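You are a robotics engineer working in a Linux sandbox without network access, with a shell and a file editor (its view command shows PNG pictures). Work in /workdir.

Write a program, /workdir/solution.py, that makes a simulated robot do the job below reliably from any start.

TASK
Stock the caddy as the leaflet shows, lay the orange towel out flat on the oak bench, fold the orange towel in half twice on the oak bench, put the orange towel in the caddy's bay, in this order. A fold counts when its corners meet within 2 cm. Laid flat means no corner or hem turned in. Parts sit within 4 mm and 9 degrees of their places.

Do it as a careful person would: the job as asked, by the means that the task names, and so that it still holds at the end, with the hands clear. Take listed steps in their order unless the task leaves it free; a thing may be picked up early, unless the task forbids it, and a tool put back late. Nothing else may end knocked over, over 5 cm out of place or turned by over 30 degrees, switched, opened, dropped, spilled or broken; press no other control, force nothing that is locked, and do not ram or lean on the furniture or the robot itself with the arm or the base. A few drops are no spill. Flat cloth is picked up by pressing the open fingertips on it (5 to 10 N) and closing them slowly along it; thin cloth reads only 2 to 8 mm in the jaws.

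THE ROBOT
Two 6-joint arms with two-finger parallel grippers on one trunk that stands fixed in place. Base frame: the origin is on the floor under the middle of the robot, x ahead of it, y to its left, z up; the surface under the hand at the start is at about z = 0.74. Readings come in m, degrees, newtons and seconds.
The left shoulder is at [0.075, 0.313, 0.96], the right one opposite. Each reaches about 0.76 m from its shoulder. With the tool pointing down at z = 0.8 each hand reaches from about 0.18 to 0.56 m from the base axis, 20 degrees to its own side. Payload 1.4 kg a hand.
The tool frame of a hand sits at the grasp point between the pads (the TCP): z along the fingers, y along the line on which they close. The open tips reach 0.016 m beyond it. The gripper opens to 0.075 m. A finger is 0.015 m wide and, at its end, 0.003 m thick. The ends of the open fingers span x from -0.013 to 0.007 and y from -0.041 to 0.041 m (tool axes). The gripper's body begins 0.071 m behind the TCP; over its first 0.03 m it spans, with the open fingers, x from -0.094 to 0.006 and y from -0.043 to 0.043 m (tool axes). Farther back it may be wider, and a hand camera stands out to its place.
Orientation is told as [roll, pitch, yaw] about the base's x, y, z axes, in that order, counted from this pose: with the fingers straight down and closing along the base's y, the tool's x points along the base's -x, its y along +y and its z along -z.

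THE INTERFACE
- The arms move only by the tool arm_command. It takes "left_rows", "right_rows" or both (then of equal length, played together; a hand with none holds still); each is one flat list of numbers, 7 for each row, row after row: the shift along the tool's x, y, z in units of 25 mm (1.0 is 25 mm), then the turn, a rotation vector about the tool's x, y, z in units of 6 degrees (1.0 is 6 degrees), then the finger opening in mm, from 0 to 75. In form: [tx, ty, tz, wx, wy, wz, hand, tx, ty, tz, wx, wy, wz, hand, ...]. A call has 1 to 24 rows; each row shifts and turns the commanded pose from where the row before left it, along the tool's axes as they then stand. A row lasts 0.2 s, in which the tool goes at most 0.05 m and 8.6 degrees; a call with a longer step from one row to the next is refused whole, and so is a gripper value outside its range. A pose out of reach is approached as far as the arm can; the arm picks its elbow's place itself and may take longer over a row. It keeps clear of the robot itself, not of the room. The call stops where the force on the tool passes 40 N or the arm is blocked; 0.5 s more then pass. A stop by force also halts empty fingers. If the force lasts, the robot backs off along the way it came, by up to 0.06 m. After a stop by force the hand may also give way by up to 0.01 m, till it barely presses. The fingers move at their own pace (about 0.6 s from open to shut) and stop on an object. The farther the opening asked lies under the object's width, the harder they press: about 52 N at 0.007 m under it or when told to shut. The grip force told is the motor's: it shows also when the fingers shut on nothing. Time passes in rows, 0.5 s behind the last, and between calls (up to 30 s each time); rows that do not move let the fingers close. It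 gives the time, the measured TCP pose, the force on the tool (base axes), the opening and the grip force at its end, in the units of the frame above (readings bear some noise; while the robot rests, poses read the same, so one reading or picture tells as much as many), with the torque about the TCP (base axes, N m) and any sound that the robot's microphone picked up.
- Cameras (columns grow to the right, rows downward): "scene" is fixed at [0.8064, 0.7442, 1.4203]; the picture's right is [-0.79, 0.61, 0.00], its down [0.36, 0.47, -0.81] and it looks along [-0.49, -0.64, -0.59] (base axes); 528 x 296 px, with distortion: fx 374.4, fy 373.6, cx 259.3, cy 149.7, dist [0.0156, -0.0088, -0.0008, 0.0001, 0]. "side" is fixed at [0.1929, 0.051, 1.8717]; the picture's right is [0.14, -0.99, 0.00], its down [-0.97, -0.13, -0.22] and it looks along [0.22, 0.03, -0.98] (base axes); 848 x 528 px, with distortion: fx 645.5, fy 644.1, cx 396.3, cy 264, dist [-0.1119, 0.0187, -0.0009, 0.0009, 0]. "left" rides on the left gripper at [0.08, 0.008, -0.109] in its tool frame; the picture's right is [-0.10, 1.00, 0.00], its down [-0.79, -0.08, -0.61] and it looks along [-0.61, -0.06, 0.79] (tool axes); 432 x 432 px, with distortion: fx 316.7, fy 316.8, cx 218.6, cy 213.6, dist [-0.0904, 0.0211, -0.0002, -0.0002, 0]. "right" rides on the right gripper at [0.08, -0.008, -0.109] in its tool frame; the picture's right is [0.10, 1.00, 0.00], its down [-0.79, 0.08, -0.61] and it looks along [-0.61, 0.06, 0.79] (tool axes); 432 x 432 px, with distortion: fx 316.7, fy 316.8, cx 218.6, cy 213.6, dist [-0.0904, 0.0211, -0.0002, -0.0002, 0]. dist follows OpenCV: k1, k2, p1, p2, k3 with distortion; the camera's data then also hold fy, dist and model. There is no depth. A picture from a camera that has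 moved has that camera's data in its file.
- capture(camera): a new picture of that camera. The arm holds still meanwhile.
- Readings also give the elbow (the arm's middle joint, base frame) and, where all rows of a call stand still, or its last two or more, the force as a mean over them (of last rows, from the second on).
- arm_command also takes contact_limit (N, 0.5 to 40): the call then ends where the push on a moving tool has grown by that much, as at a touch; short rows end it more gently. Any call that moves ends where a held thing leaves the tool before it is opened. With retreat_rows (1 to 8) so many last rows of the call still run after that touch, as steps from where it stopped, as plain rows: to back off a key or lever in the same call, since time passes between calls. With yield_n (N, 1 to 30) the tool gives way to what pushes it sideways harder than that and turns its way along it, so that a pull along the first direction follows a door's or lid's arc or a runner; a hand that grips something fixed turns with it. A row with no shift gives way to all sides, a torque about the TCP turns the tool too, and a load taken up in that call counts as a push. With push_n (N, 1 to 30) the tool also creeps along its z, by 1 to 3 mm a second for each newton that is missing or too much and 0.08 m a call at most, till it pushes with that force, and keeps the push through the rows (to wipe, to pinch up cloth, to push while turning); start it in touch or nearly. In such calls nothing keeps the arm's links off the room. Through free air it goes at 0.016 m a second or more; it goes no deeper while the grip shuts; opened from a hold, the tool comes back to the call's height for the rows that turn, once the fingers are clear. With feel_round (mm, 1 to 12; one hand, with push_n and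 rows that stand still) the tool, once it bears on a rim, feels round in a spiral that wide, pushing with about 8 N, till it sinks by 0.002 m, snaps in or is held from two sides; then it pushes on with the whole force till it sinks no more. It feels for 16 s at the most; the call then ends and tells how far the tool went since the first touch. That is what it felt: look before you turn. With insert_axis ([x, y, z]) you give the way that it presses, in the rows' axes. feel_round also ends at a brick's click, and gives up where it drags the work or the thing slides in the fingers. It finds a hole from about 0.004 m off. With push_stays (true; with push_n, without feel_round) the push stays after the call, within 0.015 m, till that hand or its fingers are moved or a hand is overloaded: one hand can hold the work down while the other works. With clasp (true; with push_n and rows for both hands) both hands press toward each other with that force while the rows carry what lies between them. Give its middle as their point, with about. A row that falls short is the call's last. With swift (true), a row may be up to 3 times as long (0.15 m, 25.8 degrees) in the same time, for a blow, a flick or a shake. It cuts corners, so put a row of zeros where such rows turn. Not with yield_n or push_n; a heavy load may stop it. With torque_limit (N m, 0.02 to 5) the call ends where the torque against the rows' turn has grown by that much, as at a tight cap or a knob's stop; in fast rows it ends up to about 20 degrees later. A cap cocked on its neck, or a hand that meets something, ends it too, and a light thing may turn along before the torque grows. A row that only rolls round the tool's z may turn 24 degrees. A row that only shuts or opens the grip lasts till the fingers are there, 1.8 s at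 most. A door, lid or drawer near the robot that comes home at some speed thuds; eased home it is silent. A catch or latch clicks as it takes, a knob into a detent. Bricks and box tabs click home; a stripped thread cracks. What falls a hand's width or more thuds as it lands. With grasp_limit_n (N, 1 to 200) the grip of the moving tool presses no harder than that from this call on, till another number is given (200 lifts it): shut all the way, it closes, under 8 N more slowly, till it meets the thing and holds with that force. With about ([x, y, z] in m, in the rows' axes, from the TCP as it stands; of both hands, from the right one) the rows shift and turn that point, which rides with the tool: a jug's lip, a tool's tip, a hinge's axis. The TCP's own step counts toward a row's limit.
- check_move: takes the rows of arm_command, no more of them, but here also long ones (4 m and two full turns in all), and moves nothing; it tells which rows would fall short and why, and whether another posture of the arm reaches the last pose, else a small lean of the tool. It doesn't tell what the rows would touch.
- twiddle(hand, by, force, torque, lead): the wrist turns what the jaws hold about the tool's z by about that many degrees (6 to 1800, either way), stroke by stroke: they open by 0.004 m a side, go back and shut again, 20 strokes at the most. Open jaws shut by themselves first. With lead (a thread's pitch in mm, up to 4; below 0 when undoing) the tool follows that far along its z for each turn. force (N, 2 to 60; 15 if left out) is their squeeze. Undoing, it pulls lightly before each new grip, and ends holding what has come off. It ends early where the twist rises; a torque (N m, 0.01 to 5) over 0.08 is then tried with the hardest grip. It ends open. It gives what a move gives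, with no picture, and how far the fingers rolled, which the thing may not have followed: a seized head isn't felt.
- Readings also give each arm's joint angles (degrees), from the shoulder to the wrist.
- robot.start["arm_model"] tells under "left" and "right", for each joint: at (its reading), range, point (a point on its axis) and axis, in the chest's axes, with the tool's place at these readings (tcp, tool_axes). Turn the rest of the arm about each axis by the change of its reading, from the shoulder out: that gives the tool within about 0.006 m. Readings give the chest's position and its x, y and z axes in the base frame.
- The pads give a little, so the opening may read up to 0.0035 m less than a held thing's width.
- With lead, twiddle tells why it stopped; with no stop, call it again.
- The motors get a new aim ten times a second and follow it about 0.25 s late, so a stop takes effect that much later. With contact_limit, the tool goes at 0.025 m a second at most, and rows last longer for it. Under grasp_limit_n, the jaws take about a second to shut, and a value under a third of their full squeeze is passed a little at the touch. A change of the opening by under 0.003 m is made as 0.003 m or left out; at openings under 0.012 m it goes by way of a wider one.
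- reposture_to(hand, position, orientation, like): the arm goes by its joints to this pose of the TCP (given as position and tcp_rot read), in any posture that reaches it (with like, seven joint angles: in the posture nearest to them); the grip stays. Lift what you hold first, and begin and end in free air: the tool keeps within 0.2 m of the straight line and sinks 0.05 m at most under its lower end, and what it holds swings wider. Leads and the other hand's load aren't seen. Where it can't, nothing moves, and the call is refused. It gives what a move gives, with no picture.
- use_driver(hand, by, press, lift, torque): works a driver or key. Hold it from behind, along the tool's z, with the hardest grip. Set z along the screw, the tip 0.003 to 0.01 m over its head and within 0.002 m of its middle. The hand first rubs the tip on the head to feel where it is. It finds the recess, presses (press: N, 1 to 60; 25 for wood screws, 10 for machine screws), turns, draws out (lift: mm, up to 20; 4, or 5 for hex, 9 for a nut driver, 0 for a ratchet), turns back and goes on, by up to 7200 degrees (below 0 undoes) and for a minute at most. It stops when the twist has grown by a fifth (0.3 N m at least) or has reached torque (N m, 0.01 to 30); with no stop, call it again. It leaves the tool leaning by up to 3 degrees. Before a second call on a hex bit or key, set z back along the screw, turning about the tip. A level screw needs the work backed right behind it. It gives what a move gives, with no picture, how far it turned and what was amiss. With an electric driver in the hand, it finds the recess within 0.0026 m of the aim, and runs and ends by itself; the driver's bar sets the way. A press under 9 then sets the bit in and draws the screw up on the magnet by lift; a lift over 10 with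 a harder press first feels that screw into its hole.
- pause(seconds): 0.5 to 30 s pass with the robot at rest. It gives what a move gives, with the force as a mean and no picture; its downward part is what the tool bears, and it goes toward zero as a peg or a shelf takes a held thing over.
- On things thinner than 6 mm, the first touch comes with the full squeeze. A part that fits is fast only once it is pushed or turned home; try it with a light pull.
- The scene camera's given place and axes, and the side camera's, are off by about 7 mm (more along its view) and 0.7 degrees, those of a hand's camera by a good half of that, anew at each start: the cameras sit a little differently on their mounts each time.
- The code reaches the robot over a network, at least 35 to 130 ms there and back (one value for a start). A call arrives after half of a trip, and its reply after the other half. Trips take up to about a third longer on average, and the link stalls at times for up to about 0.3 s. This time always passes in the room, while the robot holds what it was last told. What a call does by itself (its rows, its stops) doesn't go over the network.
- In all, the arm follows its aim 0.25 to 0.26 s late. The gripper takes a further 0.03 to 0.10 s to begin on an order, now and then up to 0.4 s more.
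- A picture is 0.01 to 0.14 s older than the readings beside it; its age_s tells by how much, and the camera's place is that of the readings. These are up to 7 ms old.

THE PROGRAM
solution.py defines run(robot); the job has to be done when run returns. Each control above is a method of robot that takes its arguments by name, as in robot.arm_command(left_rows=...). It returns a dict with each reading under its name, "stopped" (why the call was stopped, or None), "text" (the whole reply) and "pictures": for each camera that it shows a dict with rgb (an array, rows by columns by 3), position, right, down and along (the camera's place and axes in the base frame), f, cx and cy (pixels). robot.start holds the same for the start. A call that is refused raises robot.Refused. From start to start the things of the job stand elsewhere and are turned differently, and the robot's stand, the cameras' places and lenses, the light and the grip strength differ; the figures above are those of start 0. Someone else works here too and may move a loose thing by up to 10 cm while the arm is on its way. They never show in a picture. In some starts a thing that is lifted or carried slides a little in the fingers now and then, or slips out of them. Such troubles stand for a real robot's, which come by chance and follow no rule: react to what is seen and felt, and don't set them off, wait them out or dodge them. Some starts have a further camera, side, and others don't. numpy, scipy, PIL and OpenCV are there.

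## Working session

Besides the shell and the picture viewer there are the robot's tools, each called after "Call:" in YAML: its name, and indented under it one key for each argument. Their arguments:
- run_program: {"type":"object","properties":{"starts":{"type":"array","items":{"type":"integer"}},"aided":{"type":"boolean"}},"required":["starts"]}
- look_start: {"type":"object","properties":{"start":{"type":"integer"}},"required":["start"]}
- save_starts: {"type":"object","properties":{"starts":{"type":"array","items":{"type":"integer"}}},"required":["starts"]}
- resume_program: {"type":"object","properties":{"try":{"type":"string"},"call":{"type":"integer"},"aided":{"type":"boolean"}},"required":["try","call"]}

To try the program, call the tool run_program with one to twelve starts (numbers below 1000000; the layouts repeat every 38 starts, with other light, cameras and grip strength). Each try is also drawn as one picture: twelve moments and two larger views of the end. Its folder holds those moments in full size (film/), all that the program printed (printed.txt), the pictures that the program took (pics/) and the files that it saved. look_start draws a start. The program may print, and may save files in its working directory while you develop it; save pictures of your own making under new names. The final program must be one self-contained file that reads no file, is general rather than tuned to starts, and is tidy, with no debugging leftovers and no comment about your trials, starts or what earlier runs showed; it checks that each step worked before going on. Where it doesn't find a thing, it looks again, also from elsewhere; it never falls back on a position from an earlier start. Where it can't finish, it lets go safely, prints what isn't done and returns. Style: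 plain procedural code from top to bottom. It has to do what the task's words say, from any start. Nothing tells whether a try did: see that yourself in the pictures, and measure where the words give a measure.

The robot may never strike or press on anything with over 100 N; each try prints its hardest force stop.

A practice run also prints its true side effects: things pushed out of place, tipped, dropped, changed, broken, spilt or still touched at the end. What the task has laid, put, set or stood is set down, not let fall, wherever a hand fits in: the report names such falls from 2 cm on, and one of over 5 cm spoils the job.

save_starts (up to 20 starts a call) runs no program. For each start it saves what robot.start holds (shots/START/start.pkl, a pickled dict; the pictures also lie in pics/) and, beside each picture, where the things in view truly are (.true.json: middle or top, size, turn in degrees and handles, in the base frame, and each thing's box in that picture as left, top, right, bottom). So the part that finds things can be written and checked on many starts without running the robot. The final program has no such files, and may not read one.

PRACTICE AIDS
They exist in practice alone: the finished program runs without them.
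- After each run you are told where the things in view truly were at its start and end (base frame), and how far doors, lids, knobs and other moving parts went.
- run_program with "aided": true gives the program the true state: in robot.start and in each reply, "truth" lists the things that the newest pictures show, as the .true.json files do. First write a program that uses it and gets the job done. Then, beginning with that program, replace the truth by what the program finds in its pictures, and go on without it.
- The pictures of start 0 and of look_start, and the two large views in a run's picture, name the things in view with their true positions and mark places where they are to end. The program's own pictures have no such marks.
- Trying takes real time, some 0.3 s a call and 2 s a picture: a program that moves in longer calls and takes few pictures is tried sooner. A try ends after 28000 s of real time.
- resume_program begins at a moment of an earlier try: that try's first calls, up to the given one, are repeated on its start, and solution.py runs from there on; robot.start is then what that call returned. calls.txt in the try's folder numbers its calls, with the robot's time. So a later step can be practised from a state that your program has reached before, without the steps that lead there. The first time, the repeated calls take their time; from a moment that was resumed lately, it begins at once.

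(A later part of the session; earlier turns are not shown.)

```bash
cd /workdir; ls; wc -l src/*; cat mk.sh
```

```text
D.pkl
__pycache__
ba.py
corner.py
dv.py
exp.py
exp_collect.py
exp_rep.py
exp_t1.py
exp_t2.py
exp_t3.py
exp_t4.py
leaf.pkl
lib.py
lib2.py
mk.sh
mkres.sh
mont.py
pics
prof.py
runs
sh.sh
shots
solution.py
src
src_033
src_034
src_035
src_038
src_041
st.sh
start0
sw.sh
t1.py
t10.py
t11.py
t12.py
t13.py
t14.py
t15.py
t16.py
t17.py
t18.py
t19.py
t2.py
t20.py
t21.py
t22.py
t23.py
t24.py
t25.py
t26.py
t27.py
t28.py
t29.py
t3.py
t30.py
t31.py
t32.py
t33.py
t34.py
t35.py
t36.py
t37.py
t38.py
t39.py
t4.py
t40.py
t41.py
t42.py
t43.py
t44.py
t45.py
t46.py
t47.py
t48.py
t49.py
t5.py
t50.py
t51.py
t52.py
t53.py
t54.py
t55.py
t55_old.py
t56.py
t57.py
t58.py
t59.py
t6.py
t60.py
t61.py
t62.py
t63.py
t64.py
t65.py
t66.py
t67.py
t68.py
t69.py
t7.py
t70.py
t71.py
t72.py
t73.py
t74.py
t75.py
t76.py
t77.py
t78.py
t79.py
t8.py
t80.py
t81.py
t82.py
t9.py
towel_v1.py
towel_v2.py
towel_v3.py
towel_v4.py
tt.py
v
    81 src/bench.py
   175 src/cal.py
    43 src/cam.py
    66 src/dev.py
    56 src/devmore.py
    63 src/devmotion.py
   156 src/job.py
    96 src/kin.py
   367 src/move.py
    54 src/see.py
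   231 src/see2.py
   413 src/stock.py
   202 src/survey.py
   951 src/towel.py
  2954 total
cat src/kin.py src/cam.py src/see.py prof.py src/see2.py src/cal.py src/bench.py src/move.py src/survey.py src/stock.py $(ls src/towel.py 2>/dev/null) ${1:-src/job.py} src/dev.py > solution.py; python -m py_compile solution.py
```

```bash
cd /workdir; cat src/job.py; cat src/dev.py
```

```text
# ---------------------------------------------------------------- the job

def see_caddy():
    """Finds the caddy anew."""
    park("left")
    for turn, tilt in ((0, 10), (45, 10)):
        view = look_at("right", np.mean([hole_of(name) for name in SUPPLIES], axis=0), turn, tilt, 0.3)
        seen = view and spot(view, "caddy")
        log('caddy', truth_of(seen) if seen else None)  #dev
        if seen:
            record(view, seen, 0.008)
            return True
    return look_for("caddy")


def see_layers(layers):
    return see_towel(BENCH_Z + layers * PLY / 1.5)


def fold_to_strip(cloth):
    """Folds the flat towel once. Gives it as it is then seen and where its lower corners lie, or None."""
    for misses in range(4):
        under = fold_once(cloth, misses)
        cloth = see_layers(2 if under else 1)
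        if under and cloth:
            return cloth, under
        if not cloth or not is_flat(cloth):
            break
    return None


def fold_to_packet(cloth, under, slack):
    """Checks the first fold at both ends, and makes the second. Gives what fold_again gives."""
    for misses in range(4):
        if not cloth or not is_strip(cloth):
            break
        corners = {hand: see_corners(hand, cloth, heading(way), BENCH_Z + 2 * PLY) for hand, way in (("right", -90), ("left", 180))}
        if not all(corners.values()):
            break
        corners = {hand: seen + [under[hand]] * (not misses) for hand, seen in corners.items()}
        log('STRIP', [round(1000 * spread(c), 1) for c in corners.values()], {h[0]: (u[:2] * 1000).round(1).tolist() for h, u in under.items()})  #dev
        if spread(corners["right"]) > 0.017 + slack or spread(corners["left"]) > 0.021:
            break
        if lower := fold_again(cloth, corners, misses):
            return lower
        cloth = see_layers(2)
    return None


def square_up(see, floor, under, lie, within):
    """Looks at the twice folded towel, and trims its upper half till all four corners lie within so much. Gives it as it is then seen, or None."""
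    step = 0.002
    for attempt in range(6):
        cloth = see()
        corners = cloth and shows_as(cloth, 0.125, 0.205, 0.85, 0.04) and see_corners("right", cloth, state["hems"], floor + 4 * PLY)
        if not corners or spread(corners) > 0.06:
            break
        off = spread(corners + [under] * (under is not None))
        log('PACKET', round(1000 * off, 1), None if under is None else (under[:2] * 1000).round(1), is_packet(cloth), creased(cloth, 0.034))  #dev
        if off < within + 0.0007 * attempt and is_packet(cloth) and not forced(attempt, floor):
            return cloth
        if attempt == 5:
            break
        width, under = trim(cloth, corners[0], corner_of(cloth, state["hems"])[0] if under is None else under, lie, floor, step)
        if width is None:
            return cloth if off < within + 0.003 and is_packet(cloth) else None
        step += 0.004 * (width <= 0.0056) - 0.004 * (width >= 0.0113)
    return None


def stow_towel(cloth, lie, slack):
    """Puts the folded towel into the bay. False if it doesn't then lie there with its corners together."""
    hems = state["hems"]
    for attempt in range(6):
        see_caddy()
        if not attempt and hem_options(cloth)[0][0][0] < 2:
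            shove(cloth)
        elif stow(cloth, attempt):
            lie = rot(UP * math.radians(bearing(state["hems"]) - bearing(hems))) @ lie
            cloth = square_up(see_stowed, CADDY_FLOOR, None, lie, 0.018)
            snap('end', ('scene',))  #dev
            return bool(cloth) and in_bay(cloth)
        cloth = square_up(lambda: see_layers(4), BENCH_Z, None, lie, 0.017 + slack)
        if not cloth:
            break
    return False


def do_job(undone):
    """Does the steps in their order, and strikes each from the list when it is seen to be done."""
    if not survey():
        return
    log('survey', layout(), {n: truth_of(t) for n, t in state['things'].items() if n in PROFILES or n == 'caddy'}, state.get('front'))  #dev
    for name in SUPPLIES:
        state['busy'] = name  #dev
        if not (stock(name) or not any(holding(hand) for hand in OTHER) and stock(name)):
            return
        log('STOCK', name, True, true_miss(name))  #dev
        del undone[0]
    mark('stocked')  #dev
    set_grip(OTHER, 0.075, grasp_limit_n=200)
    see_caddy()
    middle, ahead = make_room()
    mark('room')  #dev
    for slack in np.linspace(0, 0.003, 8):
        undone[:] = TOWEL_STEPS
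        cloth = lay_flat(middle, ahead)
        mark('laid')  #dev
        if not cloth:
            break
        del undone[0]
        strip = fold_to_strip(cloth)
        lower = strip and fold_to_packet(*strip, slack)
        cloth = lower and square_up(lambda: see_layers(4), BENCH_Z, *lower, 0.0155 + slack)
        if cloth:
            del undone[0]
            if stow_towel(cloth, lower[1], slack):
                del undone[0]
                break
        log('ROUND', undone)  #dev
    log('ROUND', undone or None)  #dev
    if "tray home" in state and not (see_tray() and slide_tray(state["tray home"])):
        undone.append("slide the tray back")


def let_go_safely():
    """Sets down what the hands still hold, and takes them away."""
    for hand in OTHER:
        if holding(hand):
            put_aside(hand)
        if holding(hand):
            lower(hand, level_at(foot_now(hand)))
            let_go(hand, UP)
    pinching = [hand for hand in OTHER if not state["held"][hand] and state["grip"][hand] == 0]
    if pinching:
        put_down(pinching)
    for hand in OTHER:
        park(hand)


TOWEL_STEPS = ["lay the towel flat", "fold the towel twice", "put the towel in the bay"]


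def run(robot):
    undone = ["stock the %s supply" % name for name in SUPPLIES] + TOWEL_STEPS
    begin(robot)
    for part in (lambda: do_job(undone), let_go_safely):
        try:
            part()
        except Exception as error:
            log(traceback.format_exc())  #dev
            if isinstance(error, TimeoutError): return  #dev
            print("stopped:", repr(error))
    print("not done: " + ", ".join(undone) if undone else "done")


import pickle, time, traceback
LOG = []
NM = dict(blue='blue screen spray', red='red air blower', white='white swab tube', yellow='yellow key brush', green='green gel tub', purple='purple lube bottle', pink='pink keycap puller', caddy='grey cleaning caddy', towel='orange towel', tray='beige supplies tray')
TRUTH = {}
np.set_printoptions(suppress=True, legacy='1.25', linewidth=300)
def log(*a):
    with open('log.txt', 'a') as f: print('%d' % state.get('reply', {}).get('time', 0), '#%d' % len(LOG), *a, file=f)
def extra():
    return ' | '.join(l[:260] for l in state['reply']['text'].split('\n') if not l.startswith(('left_', 'right_', 'time', 'chest', 'left joint', 'right joint', 'stopped')) and l.strip() and 'truth' not in l[:20])
def keep(view, reply):
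    for t in reply.get('truth') or []:
        o = TRUTH.get(t['name'])
        if o and 'centre' in t and 'centre' in o and np.linalg.norm(np.subtract(t['centre'], o['centre'])) > 0.008 and t['name'] != NM.get(state.get('busy')):
            log('MOVED', t['name'], o['centre'], t['centre'], t.get('tilt'))
        TRUTH[t['name']] = t
    LOG.append(dict({k: view[k] for k in ('K', 'dist', 't', 'R', 'hand', 'joints', 'opening', 'tool')}, png=cv2.imencode('.png', view['rgb'])[1], truth=reply.get('truth'),
                    held=state['held'][view['hand']], things={n: {k: v for k, v in t.items()} for n, t in state['things'].items()}, unknowns=dict(state['unknowns'])))
def truth_of(t):
    T = TRUTH.get(NM[t['name']])
    o = 'm%.2f n%d ' % (t['match'], len(t['edges'][0])) if 'match' in t else ''
    if not T: return o + str(np.round(t['at'], 3))
    c = t['at'] + (t['axes'][:, 2] * HEIGHTS[t['name']] / 2 if t['name'] in HEIGHTS else -0.014 * UP)
    return o + 'err' + str(np.round((c - T['centre']) * 1000, 1)) + ' tilt %s' % T.get('tilt')
def true_miss(name):
    T, C = TRUTH.get(NM[name]), TRUTH.get(NM['caddy'])
    if not T or not C: return ''
    h = np.array(C['centre']) + rot(UP * np.radians(C['yaw'])) @ [RINGS[name][0], RINGS[name][1], 0.014 + HEIGHTS[name] / 2]
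    return 'miss' + str(np.round((T['centre'] - h) * 1000, 1)) + ' tilt %s' % T.get('tilt')
def save():
    pickle.dump(dict(log=LOG, snaps=SNAPS, cloths=CLOTHS, state={k: v for k, v in state.items() if k not in ('robot', 'reply')}), open('log.pkl', 'wb'))
def mark(name):
    state['reply'] = state['robot'].arm_command(left_rows=STILL + [state['grip']['left']])
    log('MARK', name, state['reply']['time'])
    pickle.dump({k: v for k, v in state.items() if k not in ('robot',)} | dict(reply={k: v for k, v in state['reply'].items() if k != 'pictures'}), open(name + '.pkl', 'wb'))
LAYOUTS = {0: [0.407, -0.29], 1: [0.46, -0.345], 2: [0.507, -0.415], 3: [0.332, -0.326], 4: [0.535, -0.339], 5: [0.473, -0.293], 6: [0.451, -0.374], 7: [0.446, -0.377], 8: [0.414, -0.446], 9: [0.554, -0.425], 10: [0.499, -0.39], 11: [0.321, -0.293], 12: [0.472, -0.315], 13: [0.524, -0.368], 14: [0.444, -0.334], 15: [0.419, -0.312], 16: [0.461, -0.405], 17: [0.462, -0.335], 18: [0.511, -0.36], 19: [0.46, -0.437], 20: [0.478, -0.295], 21: [0.419, -0.318], 22: [0.439, -0.261], 23: [0.428, -0.438], 24: [0.416, -0.301], 25: [0.391, -0.383], 26: [0.465, -0.442], 27: [0.451, -0.306], 28: [0.369, -0.373], 29: [0.449, -0.355], 30: [0.365, -0.455], 31: [0.466, -0.382], 32: [0.475, -0.305], 33: [0.497, -0.355], 34: [0.469, -0.28], 35: [0.455, -0.198], 36: [0.455, -0.452], 37: [0.543, -0.425]}
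def layout():
    c = state['things']['caddy']['at'][:2]
    return min(LAYOUTS, key=lambda i: np.linalg.norm(c - LAYOUTS[i]))
def snap(tag, cams=('side', 'scene')):
    if tag == 'seen' and state['reply']['time'] > CAP: raise TimeoutError('cap')
    for c in cams:
        r = state['robot'].capture(camera=c)
        for t in r.get('truth') or []: TRUTH[t['name']] = t
        SNAPS.append((tag, c, cv2.imencode('.png', r['pictures'][c]['rgb'])[1]))
    T = TRUTH.get(NM['towel'])
    if T: log('TOWEL', tag, (np.array(T['own_corners']) * 1000).round().astype(int).tolist(), T['lies_open'], T['top_z'], {k: v for k, v in T.items() if k not in ('name', 'centre', 'corners', 'own_corners', 'lies_open', 'top_z', 'box')} or '')
SNAPS = []; CLOTHS = []; CAP = 2100; VAR = dict(stroke=0.0, trims=0)
def true_corners():
    T = TRUTH.get(NM['towel'])
    return 'true%s' % (np.array(T['own_corners']) * 1000).round().astype(int).tolist() if T else ''
def forced(attempt, floor):
    VAR['stroke'] = 0.03 * ((layout() + attempt) % 2)
    want = state['reply']['time'] < CAP - 350 and ((floor == BENCH_Z and VAR['trims'] < 2) or (floor > BENCH_Z and attempt < 1))
    VAR['trims'] += want
    return want
job = run
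def run(robot):
    t0 = time.time()
    try:
        job(robot)
    except Exception:
        log(traceback.format_exc()); print('CRASH')
    log('END real', round(time.time() - t0), 'cpu', round(time.process_time()))
    save()
```

```bash
cd /workdir; sed -n 1,420p src/towel.py
```

```text
# ---------------------------------------------------------------- seeing the towel

SIDE = 0.31
FINE = 0.002
CLOTH_Z = BENCH_Z + 0.003


def dark_lines(view):
    """How much darker each pixel is than what lies to both sides of it, as at a crease or a loose edge."""
    shade = np.log(cv2.GaussianBlur(view["colour"][..., :2].sum(-1), (0, 0), 1.0) + 20)
    return cv2.morphologyEx(shade, cv2.MORPH_BLACKHAT, cv2.getStructuringElement(cv2.MORPH_ELLIPSE, (11, 11)))


def cloth_map(views, middle, z=CLOTH_Z):
    """The towel as seen from above on a fine grid: how deep inside it each cell lies, its creases, and its outline, anticlockwise.

    A view that is at odds with the others is left out."""
    span = np.arange(-0.32, 0.32, FINE)
    points = np.stack(np.broadcast_arrays(middle[0] + span[:, None], middle[1] + span[None, :], z), -1)
    layers = np.array([[sample(image, pixels) for image in (view["clear"], colour_mask(view, "orange"), dark_lines(view))] for view in views for pixels in [project(view, points)]])
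    clear, orange, dark = np.moveaxis(layers * (layers[:, :1] > 0.99), 1, 0)
    odds = (clear * np.abs(orange - orange.sum(0) / np.maximum(clear.sum(0), 1))).sum((1, 2)) * FINE ** 2
    log('odds', odds.round(4))  #dev
    clear, orange, dark = (layer[odds < 0.003 + 1.6 * np.median(odds)] for layer in (clear, orange, dark))
    origin, seen, share = points[0, 0], clear.sum(0), orange.sum(0) / np.maximum(clear.sum(0), 1)
    labels, count = ndimage.label(ndimage.binary_closing(ndimage.binary_opening(share > 0.5, iterations=2), iterations=2))
    if not count or np.bincount(labels.ravel())[1:].max() * FINE ** 2 < 0.004:
        return None
    mask = ndimage.binary_erosion(ndimage.binary_fill_holes(labels == 1 + np.argmax(np.bincount(labels.ravel())[1:])))
    cells = max(cv2.findContours(mask.T.astype(np.uint8), cv2.RETR_EXTERNAL, cv2.CHAIN_APPROX_NONE)[0], key=len)[::-1, 0]
    ring = ndimage.gaussian_filter1d(cells * FINE, 1.0, axis=0, mode="wrap")
    run = np.concatenate([[0], np.cumsum(np.linalg.norm(np.roll(ring, -1, 0) - ring, axis=1))])
    outline = np.column_stack([np.interp(np.arange(0, run[-1], FINE), run[:-1], ring[:, k], period=run[-1]) for k in (0, 1)])
    return {"origin": origin, "creases": (dark > 0.06).sum(0) >= 2, "outline": origin + np.pad(outline, ((0, 0), (0, 1))), "area": mask.sum() * FINE ** 2,
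            "depth": FINE * (ndimage.distance_transform_edt(mask) - ndimage.distance_transform_edt(~mask)).astype(np.float32),
            "middle": origin + np.append(np.argwhere(mask).mean(0) * FINE, 0), "unseen": int((ndimage.binary_dilation(mask, iterations=3) & ~mask & (seen == 0)).sum())}


def depth_in(cloth, points):
    """How far inside the towel's outline the points lie."""
    return sample(cloth["depth"] + 1, (np.asarray(points) - cloth["origin"])[..., 1::-1] / FINE) - 1


def corners_of(cloth, reach=0.026):
    """The sharp corners of the outline: place, angle, and the ways along the two edges."""
    outline, k = cloth["outline"], round(reach / FINE)
    after, before = np.roll(outline, -k, 0) - outline, np.roll(outline, k, 0) - outline
    angle = np.degrees(np.arctan2(np.cross(after, before)[:, 2], (after * before).sum(1))) % 360
    sharpest = np.nonzero((angle == ndimage.minimum_filter1d(angle, 2 * k + 1, mode="wrap")) & (angle < 135))[0]
    return [{"at": outline[i] - 0.002 * unit(after[i] + before[i]), "angle": angle[i], "index": i} for i in sharpest]


def whole_hems(cloth):
    """The stretches of the outline that are straight, as long as a side and end in corners: how far each is from that, and its ends, anticlockwise."""
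    corners, hems = corners_of(cloth), []
    for a in corners:
        for b in corners:
            chord = b["at"] - a["at"]
            if abs(np.linalg.norm(chord) - SIDE) < 0.025 and max(a["angle"], b["angle"]) < 122:
                between = np.roll(cloth["outline"], -a["index"], 0)[:(b["index"] - a["index"]) % len(cloth["outline"])]
                bend = np.abs((between - a["at"]) @ cross(UP, unit(chord))).max()
                if bend < 0.025:
                    hems.append((150 * abs(np.linalg.norm(chord) - SIDE + 0.005) + 80 * bend + 0.04 * (abs(a["angle"] - 95) + abs(b["angle"] - 95)), a["at"], b["at"]))
    return hems


def box_of(cloth):
    """The four corners, anticlockwise, of the straight sides that best fit the outline."""
    outline = cloth["outline"]
    box = np.pad(cv2.boxPoints(cv2.minAreaRect((outline[:, :2] * 1000).astype(np.float32))) / 1000.0, ((0, 0), (0, 1))) + outline[0, 2] * UP
    box = box[np.argsort([bearing(corner - box.mean(0)) for corner in box])]
    normals, offsets = [], []
    for a, b in zip(box, np.roll(box, -1, 0)):
        along, inward = ((outline - a) @ np.column_stack([unit(b - a), cross(UP, unit(b - a))])).T
        own = (np.abs(along / np.linalg.norm(b - a) - 0.5) < 0.4) & (inward < 0.3 * np.linalg.norm(box - np.roll(box, 1, 0), axis=1).min())
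        slope, start = np.polyfit(along[own], inward[own], 1) if own.sum() > 5 else (0.0, 0.0)
        normals.append(cross(UP, unit(b - a)) - slope * unit(b - a))
        offsets.append(normals[-1] @ a + start)
    return np.array([np.linalg.solve([normals[k - 1], normals[k], UP], [offsets[k - 1], offsets[k], outline[0, 2]]) for k in range(4)])


def shows_as(cloth, least, most, share=0.97, blunt=0.013):
    """Whether the towel fills that share of a box whose short and long sides lie between these lengths, and comes that near to its corners."""
    box = box_of(cloth)
    sides = np.linalg.norm(box - np.roll(box, 1, 0), axis=1).reshape(2, 2)
    sides = sides[:, np.argsort(sides.sum(0))]
    log('shape', np.round(box[:, :2], 3).tolist(), (sides.T * 1000).round().tolist(), depth_in(cloth, box).round(3), round(cloth['area'] / sides.mean(0).prod(), 3))  #dev
    return (sides > least).all() and (sides < most).all() and cloth["area"] > share * sides.mean(0).prod() and depth_in(cloth, box).min() > -blunt


def creased(cloth, depth):
    """Whether a crease or a loose edge shows farther inside the outline than this."""
    log('creases', [int((cloth["creases"] & (cloth["depth"] > d)).sum()) for d in (0.008, 0.012, 0.016, 0.02, 0.03)])  #dev
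    return (cloth["creases"] & (cloth["depth"] > depth)).sum() > 12


def is_flat(cloth):
    """Whether the towel shows as its whole square, with no corner or hem turned in."""
    return shows_as(cloth, SIDE - 0.017, SIDE + 0.016) and not creased(cloth, 0.01)


def note_towel(middle, way=heading(0), half=(SIDE / 2, SIDE / 2), height=0.05):
    state["things"]["towel"] = {"name": "towel", "at": np.array([*middle[:2], BENCH_Z]), "axes": rot(UP * math.radians(bearing(way))), "half": np.array(half), "top": BENCH_Z + height}


def see_towel(z=CLOTH_Z):
    """Both hands look down on the towel in turn. Where it isn't, they look over the bench for it."""
    for attempt in range(3):
        views, middle = [], state["things"].get("towel", {}).get("at")
        for hand in OTHER if middle is not None else ():
            park(OTHER[hand])
            state["grip"][hand] = 75.0
            for shift, tilt in ((-0.08, -15), (0.05, -5)):
                views.append(look_at(hand, middle + [shift, 0, 0], -0.6 * bearing(middle - ARM_BASE[hand]), tilt, 0.38))
        park("right")
        cloth = cloth_map([view for view in views if view], middle, z) if any(views) else None
        if cloth:
            box = box_of(cloth)
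            note_towel(box.mean(0), box[1] - box[0], np.linalg.norm(box[1:3] - box[:2], axis=1) / 2)
            CLOTHS.append(cloth); log('cloth', round(cloth['area'] / SIDE ** 2, 3), cloth['unseen'], cloth['middle'].round(3)); snap('seen', ('side',) * ('side' in state['robot'].start['pictures']) or ('scene',))  #dev
            if cloth["unseen"] < 10 or (attempt and np.linalg.norm(box.mean(0) - middle) < 0.03):
                return cloth
        else:
            park("left")
            note_heap(look_over(OUTLOOKS))
    return cloth


def edge_shift(view, start, end, outward):
    """How far outward of this line the view shows the towel's edge, or 0 if it doesn't show it."""
    steps = np.arange(-0.04, 0.04, 0.001)
    pixels = project(view, np.linspace(start, end, 16)[:, None] + steps[:, None] * outward)
    clear, orange = sample(view["clear"], pixels) > 0.99, sample(colour_mask(view, "orange"), pixels) > 0.5
    inside, beyond = (ndimage.minimum_filter1d(clear & part, 7, axis=1) for part in (orange, ~orange))
    found = np.array([steps[4 + np.argmax(row)] + 0.0005 for row in inside[:, :-8] & beyond[:, 8:] if row.any()])
    agreeing = max((found[np.abs(found - shift) < 0.003] for shift in found), key=len, default=[])
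    log('edge', len(found), len(agreeing), np.round(np.mean(agreeing), 4) if len(agreeing) else '')  #dev
    return float(np.mean(agreeing)) if len(agreeing) >= 4 else 0.0


def corner_of(cloth, way):
    """The corner of the towel's box that lies this way and to the right of it, and the two ways that lead outward from it."""
    box = box_of(cloth)
    k = int(np.argmax(box @ (way + cross(way, UP))))
    return box[k], np.array([unit(box[k] - box[k - 1]), unit(box[k] - box[(k + 1) % 4])])


def corner_score(shade, inside):
    """How well each cell of a picture from above shows as a corner: two edges lead away from it, beyond which it gets darker or the towel ends."""
    rim = ndimage.binary_dilation(inside) & ~ndimage.binary_erosion(inside, iterations=3, border_value=1)
    edges = []
    for turned in (np.asarray, np.transpose):
        drop = ndimage.maximum_filter1d(np.roll(turned(shade), 2, 0) - np.roll(turned(shade), -2, 0), 3, axis=0)
        drop = np.where(turned(rim), 0.1, np.clip(drop, -0.1, 0.1) * turned(inside))
        slanted = [np.mean([np.roll(drop, (round(slope * k), k), (0, 1)) for k in range(6, 50, 3)], axis=0) for slope in np.arange(-0.42, 0.43, 0.06)]
        edges.append(turned(np.max(slanted, axis=0)))
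    return np.minimum(*edges) * inside


def loose_corners(view, corner, ways):
    """The corners of the layers that the view shows near this corner of the towel: first the top layer's, then the outermost ones."""
    span = np.arange(-0.075, 0.03, 0.0005)
    points = corner + span[:, None, None] * ways[0] + span[None, :, None] * ways[1]
    pixels = project(view, points)
    labels, count = ndimage.label(ndimage.binary_opening(sample(colour_mask(view, "orange"), pixels) * (sample(view["clear"], pixels) > 0.99) > 0.5, iterations=2))
    inside = labels == 1 + np.argmax(np.bincount(labels.ravel(), minlength=2)[1:])
    score = corner_score(cv2.GaussianBlur(sample(np.log(view["colour"][..., :2].sum(-1) + 20), pixels), (0, 0), 1.2), inside)[60:, 60:]
    points, inside = points[60:, 60:], inside[60:, 60:]
    if inside.sum() < 400:
        return []
    outermost = [points[inside][np.argmax(points[inside] @ (slant @ ways))] for slant in np.array([[1, 1], [2.1, 1], [1, 2.1]])]
    peaks = points[(score > 0.05) & (score == ndimage.maximum_filter(score, 7))]
    return [min(peaks, key=lambda peak: peak @ ways.sum(0), default=outermost[0])] + outermost


def see_corners(hand, cloth, way, top):
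    """The hand looks straight down on a corner of the folded towel, whose top lies at that height, for the corners of its layers."""
    corner, ways = corner_of(cloth, way)
    park(OTHER[hand])
    state["grip"][hand] = 75.0
    view = look_at(hand, corner - 0.008 * ways.sum(0), 0, -22, 0.21)
    corners = loose_corners(view, np.append(corner[:2], top - 0.001), ways) if view else []
    log('CORNERS', hand, round(top, 3), round(1000 * spread(corners)), (np.array(corners + [corner])[:, :2] * 1000).round(1).tolist(), ways[0].round(3).tolist(), true_corners())  #dev
    return corners


def spread(corners):
    """The widest distance between these corners, seen from above."""
    return max((np.linalg.norm((a - b)[:2]) for a in corners for b in corners), default=math.inf)


def bounds(corners, ways):
    """The middle and the outer corner of the least box, along these ways, that holds the corners."""
    own, back = np.array(corners) @ ways.T, np.linalg.pinv(ways).T
    return (own.min(0) + own.max(0)) / 2 @ back, own.max(0) @ back


# ---------------------------------------------------------------- handling cloth
# A hold is where the fingertips touch the cloth and how the hand is turned: x, y, z, yaw, tilt and lean.
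# The tilt keeps both fingertips level; the lean raises the left one.

TIP = np.array([0.005, 0.0, 0.016])
LOW_TILTS, HIGH_TILTS = range(-12, 43, 6), range(-11, 71, 9)
GOOD = 6.0
THINNEST = 0.0016
SIDES = {"left": 1, "right": -1}


def hold_pose(hold):
    R = rot(heading(hold[3]) * math.radians(hold[5])) @ tool_axes(hold[3], hold[4])
    return hold[:3] - R @ TIP, R


def hold_now(hand):
    p, R = tool_now(hand)
    yaw, lean, back = Rotation.from_matrix(R @ TOOL_DOWN.T).as_euler("ZXY", degrees=True)
    return np.array([*(p + R @ TIP), yaw, -back, lean])


def shifted(hold, shift):
    return hold + np.pad(shift, (0, 3))


def above(hold, height):
    return shifted(hold, height * UP)


def off_trunk(hand, hold):
    """The hold, tilted or set forward as far as it takes to keep the hand off the robot's trunk."""
    changes = sorted(((ahead, more) for ahead in np.arange(0, 0.06, 0.003) for more in range(-30, 31, 2)), key=lambda change: 3000 * change[0] + abs(change[1]))
    holds = (hold + [ahead, 0, 0, 0, more, 0] for ahead, more in changes if not more or LOW_TILTS[0] <= hold[4] + more <= 46)
    return next((near for near in holds if to_trunk(hold_pose(near)) > 0.005 and (near[4] == hold[4] or within_reach(hand, hold_pose(near)) > 0)), hold)


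def lead(stations, step=0.02, **options):
    """Leads the hands together through the stations, each of which gives a hold for every hand."""
    stations = [{hand: hold_now(hand) for hand in stations[0]}] + [{hand: off_trunk(hand, hold) for hand, hold in holds.items()} for holds in stations]
    paths = {hand: [] for hand in stations[0]}
    for a, b in zip(stations, stations[1:]):
        count = max(steps_between(hold_pose(a[hand]), hold_pose(b[hand]), step) for hand in paths)
        for hand in paths:
            paths[hand] += [read_joints(hand, *hold_pose(hold)) for hold in np.linspace(a[hand], b[hand], count + 1)[1:]]
    return command(paths, **options)


def ease(hand, hold, opening=0.04):
    """The merit of a hold: the degrees that the joints have left there, or 1 for each 3 mm of clearance."""
    reach = within_reach(hand, hold_pose(hold))
    return min(reach, clearance(hand, hold_pose(hold), opening, None, ("towel", "bench")) / 0.003 - 2, GOOD) if reach > -8 else reach


def best_of(candidates, merits):
    """The first of the candidates whose least merit is the highest, after that merit."""
    best = -math.inf, None
    for candidate in candidates:
        least = GOOD
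        for merit in merits(candidate):
            least = min(least, merit)
            if least <= best[0] + 0.1:
                break
        else:
            best = least, candidate
        if best[0] >= GOOD:
            break
    return best


def hold_options(hand, places, tilt, tilts, opening=0.04):
    """Holds at these places, rows of cost, point, yaw and lean, with each tilt: their merits and the holds, the best first."""
    options = [(min(merit, 4 * merit) - cost - 0.04 * abs(hold[4] - tilt), hold) for cost, point, yaw, lean in places
               for hold in (np.array([*point, yaw, t, lean]) for t in tilts) for merit in [ease(hand, hold, opening)]]
    return sorted(options, key=lambda option: -option[0])[:40]


def best_station(options):
    """The holds, one from each hand's options, that suit best and keep the arms apart, after their merit."""
    if len(options) == 1:
        return next((choices[0][0], {hand: choices[0][1]}) for hand, choices in options.items())
    left, right = ([(merit, hold, arm_balls(hand, read_joints(hand, *hold_pose(hold)))) for merit, hold in options[hand]] for hand in OTHER)
    merit, a, b = max(((min(a[0], b[0]) + 0.5 * max(a[0], b[0]) + 1000 * min(apart(a[2], b[2]) - 0.022, 0), a[1], b[1]) for a in left for b in right), key=lambda choice: choice[0])
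    return merit / 1.5, {"left": a, "right": b}


def station(wishes, twists=(0, -12, 12, -28, 28), leans=(1.0, 0.6, 0.3, 0.0)):
    """The holds nearest to the wished ones that the hands can take, at the same points."""
    tilts = LOW_TILTS if min(wish[2] for wish in wishes.values()) < 0.8 else HIGH_TILTS
    merit, holds = best_station({hand: hold_options(hand, [(0.1 * abs(twist) + 0.08 * abs(lean - wish[5]), wish[:3], wish[3] + twist, lean)
                                                           for twist in twists for lean in {part * wish[5] for part in leans}], wish[4], tilts) for hand, wish in wishes.items()})
    log('station', round(merit, 1), {h[0]: np.round(v, 3).tolist() for h, v in holds.items()})  #dev
    return holds


def pinch_places(cloth, corner, yaw, opening, margin):
    """For yaws about this one, the place nearest to the corner that has both open fingertips on the cloth."""
    span = np.arange(-0.08, 0.081, 0.002)
    points, places = corner + np.stack(np.meshgrid(span, span, [0.0]), -1).reshape(-1, 3), []
    for turn in range(-165, 166, 15):
        tips = [points + s * (opening / 2 + 0.002) * heading(yaw + turn + 90) + a * heading(yaw + turn) for s in (-1, 1) for a in (-0.002, 0.004)]
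        far = np.linalg.norm(points - corner, axis=1) + (np.min([depth_in(cloth, tip) for tip in tips], axis=0) < margin)
        places.append((0.05 * abs(turn) + 150 * max(0.0, far.min() - 0.5 * opening - 1.5 * margin), points[np.argmin(far)], yaw + turn, 0.0))
    return places


def bear_on(hand, hold, force):
    """Lowers the fingers in small steps till they rest, and bears on them."""
    for _ in range(8):
        gap = hold_now(hand)[2] - hold[2]
        if gap < 0.001 or (nudge(hand, min(gap, 0.004))[2] > -0.0008 and gap < 0.003):
            break
    for push in (2.0, force):
        for _ in range(4):
            if press(hand, TIP, push)[2] > -0.0012:
                break
    log('pressed', hand, np.round((hold_now(hand) - hold) * [1000, 1000, 1000, 1, 1, 1], 1), state['reply'][hand + '_contact_force'], extra())  #dev


def touch_down(hand, hold, opening, force):
    """Sets the open fingers on the cloth. False if something is in the way or the hand doesn't get there."""
    if clearance(hand, hold_pose(hold), opening, None, ("towel", "bench")) < 0:
        log('IN THE WAY', hand, hold.round(3))  #dev
        return False
    state["grip"][hand], hover = 1000 * opening, min(hold[2] - BENCH_Z, 0.007) + 0.007
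    travel(hand, hold_pose(above(hold, hover + 0.022)), ("towel",))
    lead([{hand: above(hold, hover + 0.004)}], 0.008)
    settle(hand, hold_pose(above(hold, hover))[0], 0.0015)
    if np.linalg.norm((hold_now(hand) - above(hold, hover))[:3]) > 0.018:
        return False
    bear_on(hand, hold, force)
    return True


def rub(ways, force, opening=None):
    """Leads each hand through its holds while the fingertips bear down with this force."""
    paths = {hand: [read_joints(hand, *hold_pose(hold)) for hold in holds] for hand, holds in ways.items()}
    return command({hand: [q + give_of(hand, TIP, force, q) for q in path] for hand, path in paths.items()}, True, opening)


def closing_way(hold, way):
    """The level line along which the fingers close, pointing more or less that way."""
    return heading(hold[3] + 90) * np.sign(heading(hold[3] + 90) @ way)


def closed_to(width, hold, opening, inward, scoop):
    """The hold once the fingers have closed to this width, the inner one standing still. The hand leans on, up to the scoop's angle, to keep the outer one down."""
    first = math.radians(abs(hold[5]))
    lean = min(math.asin(min(1.0, opening * math.sin(first) / max(width, 0.001))), max(first, math.radians(scoop)))
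    shift = (opening * math.cos(first) - width * math.cos(lean)) / 2 * closing_way(hold, inward)
    return np.append(shifted(hold, shift)[:5], math.copysign(math.degrees(lean), hold[5]))


def scoop_for(hand, hold, opening, inward, most):
    """The most that the hand can lean over while its fingers close."""
    return next((scoop for scoop in range(most, 15, -8) if ease(hand, closed_to(0.014, hold, opening, inward, scoop), 0.025) > 0), 0)


def close_on(holds, opening, force, inward, most):
    """Closes the fingers slowly along the cloth; those on the inward side, if there is one, stay where they are."""
    for _ in range(3):
        ways, count = {}, int(max(width_now(hand) for hand in holds) / 0.004) + 1
        for hand, hold in holds.items():
            scoop = scoop_for(hand, hold, opening, inward, most)
            way = np.array([closed_to(width, hold, opening, inward, scoop) for width in np.linspace(width_now(hand), 0, count + 1)])
            ways[hand] = hold_now(hand) + way[1:] - way[0]
        if not (rub(ways, force, 0.0) or set_grip(holds, 0.0)):
            break
        for hand in holds:
            state["grip"][hand] = 1000 * width_now(hand)
            press(hand, TIP, force)
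    for hand in holds: log('closed', hand, np.round((hold_now(hand) - holds[hand]) * [1000, 1000, 1000, 1, 1, 1], 1), state['reply'][hand + '_contact_force'], width_now(hand), 'scoop', scoop, extra())  #dev


def has_cloth(hands, least):
    return all(width_now(hand) > least for hand in hands)


def release(ways, opening, stroke=0.0, onward=np.zeros(3), rise=0.0):
    """Opens the fingers bit by bit while the hands right themselves; of each pair only the one that is ahead along the hand's way moves.

    The other then rises by so much and strokes flat what they held, along that way and onward, and the hands go up."""
    holds = {hand: hold_now(hand) for hand in ways}
    ways = {hand: closing_way(holds[hand], way) for hand, way in ways.items()}
    stations = [{hand: shifted(hold, part * (opening - width_now(hand)) / 2 * ways[hand]) * [1, 1, 1, 1, 1, (1 - part) ** 2] for hand, hold in holds.items()}
                for part in np.linspace(0, 1, 9)[1:]]
    lead(stations, touching=True, opening=opening)
    snap('opened', ('scene',))  #dev
    risen = {hand: above(hold, rise) for hand, hold in stations[-1].items()}
    stroked = {hand: shifted(hold, stroke * (unit(ways[hand] + onward) + 0.2 * UP)) for hand, hold in risen.items()}
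    if stroke:
        lead([risen] * bool(rise) + [stroked], 0.006, touching=True)
    lead([{hand: above(hold, 0.025) for hand, hold in stroked.items()}, station({hand: above(hold, 0.06) for hand, hold in stations[-1].items()}, (0,))], 0.012)


def pinch(holds, opening, force, inward, least, scoop=0):
    """Presses the open fingers on the cloth, closes them along it and lifts a little. Lets go again if the jaws hold too little.

    Gives the holds with the fingers shut where the inner one stood, at the height at which each hand has felt the cloth."""
    if all(touch_down(hand, hold, opening, force) for hand, hold in holds.items()):
        for hand in holds: look(hand)  #dev
        felt = {hand: np.array([*(hold_now(hand) + np.pad(opening / 2 * closing_way(hold, inward), (0, 3)))[:2],
                                CLOTH_Z + np.clip(hold_now(hand)[2] - hold[2], -0.004, 0.003), *hold[3:]]) for hand, hold in holds.items()}
        close_on(holds, opening, force, inward, scoop)
        if scoop: snap('scooped', ('scene',)); [look(hand) for hand in holds]  #dev
        lead([{hand: np.array([*hold_now(hand)[:2], hold[2] + 0.01, *hold[3:]]) for hand, hold in holds.items()}], 0.004)
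        if has_cloth(holds, least):
            return felt
    log('PINCH FAILED', [width_now(hand) for hand in holds])  #dev
    release({hand: -inward for hand in holds}, opening)
    return None


def carry(stations, least, step=0.015):
    """Leads the hands through the stations with the cloth. False if they lose it or don't get there."""
    for _ in range(3):
        if not lead(stations, step, touching=True) or not has_cloth(stations[0], least):
            break
        away = [sum(np.linalg.norm((hold_now(hand) - hold)[:3]) for hand, hold in holds.items()) for holds in stations]
        stations = stations[min(int(np.argmin(away)) + 1, len(stations) - 1):]
    return has_cloth(stations[0], least) and all(np.linalg.norm((hold_now(hand) - hold)[:3]) < 0.04 for hand, hold in stations[-1].items())
```

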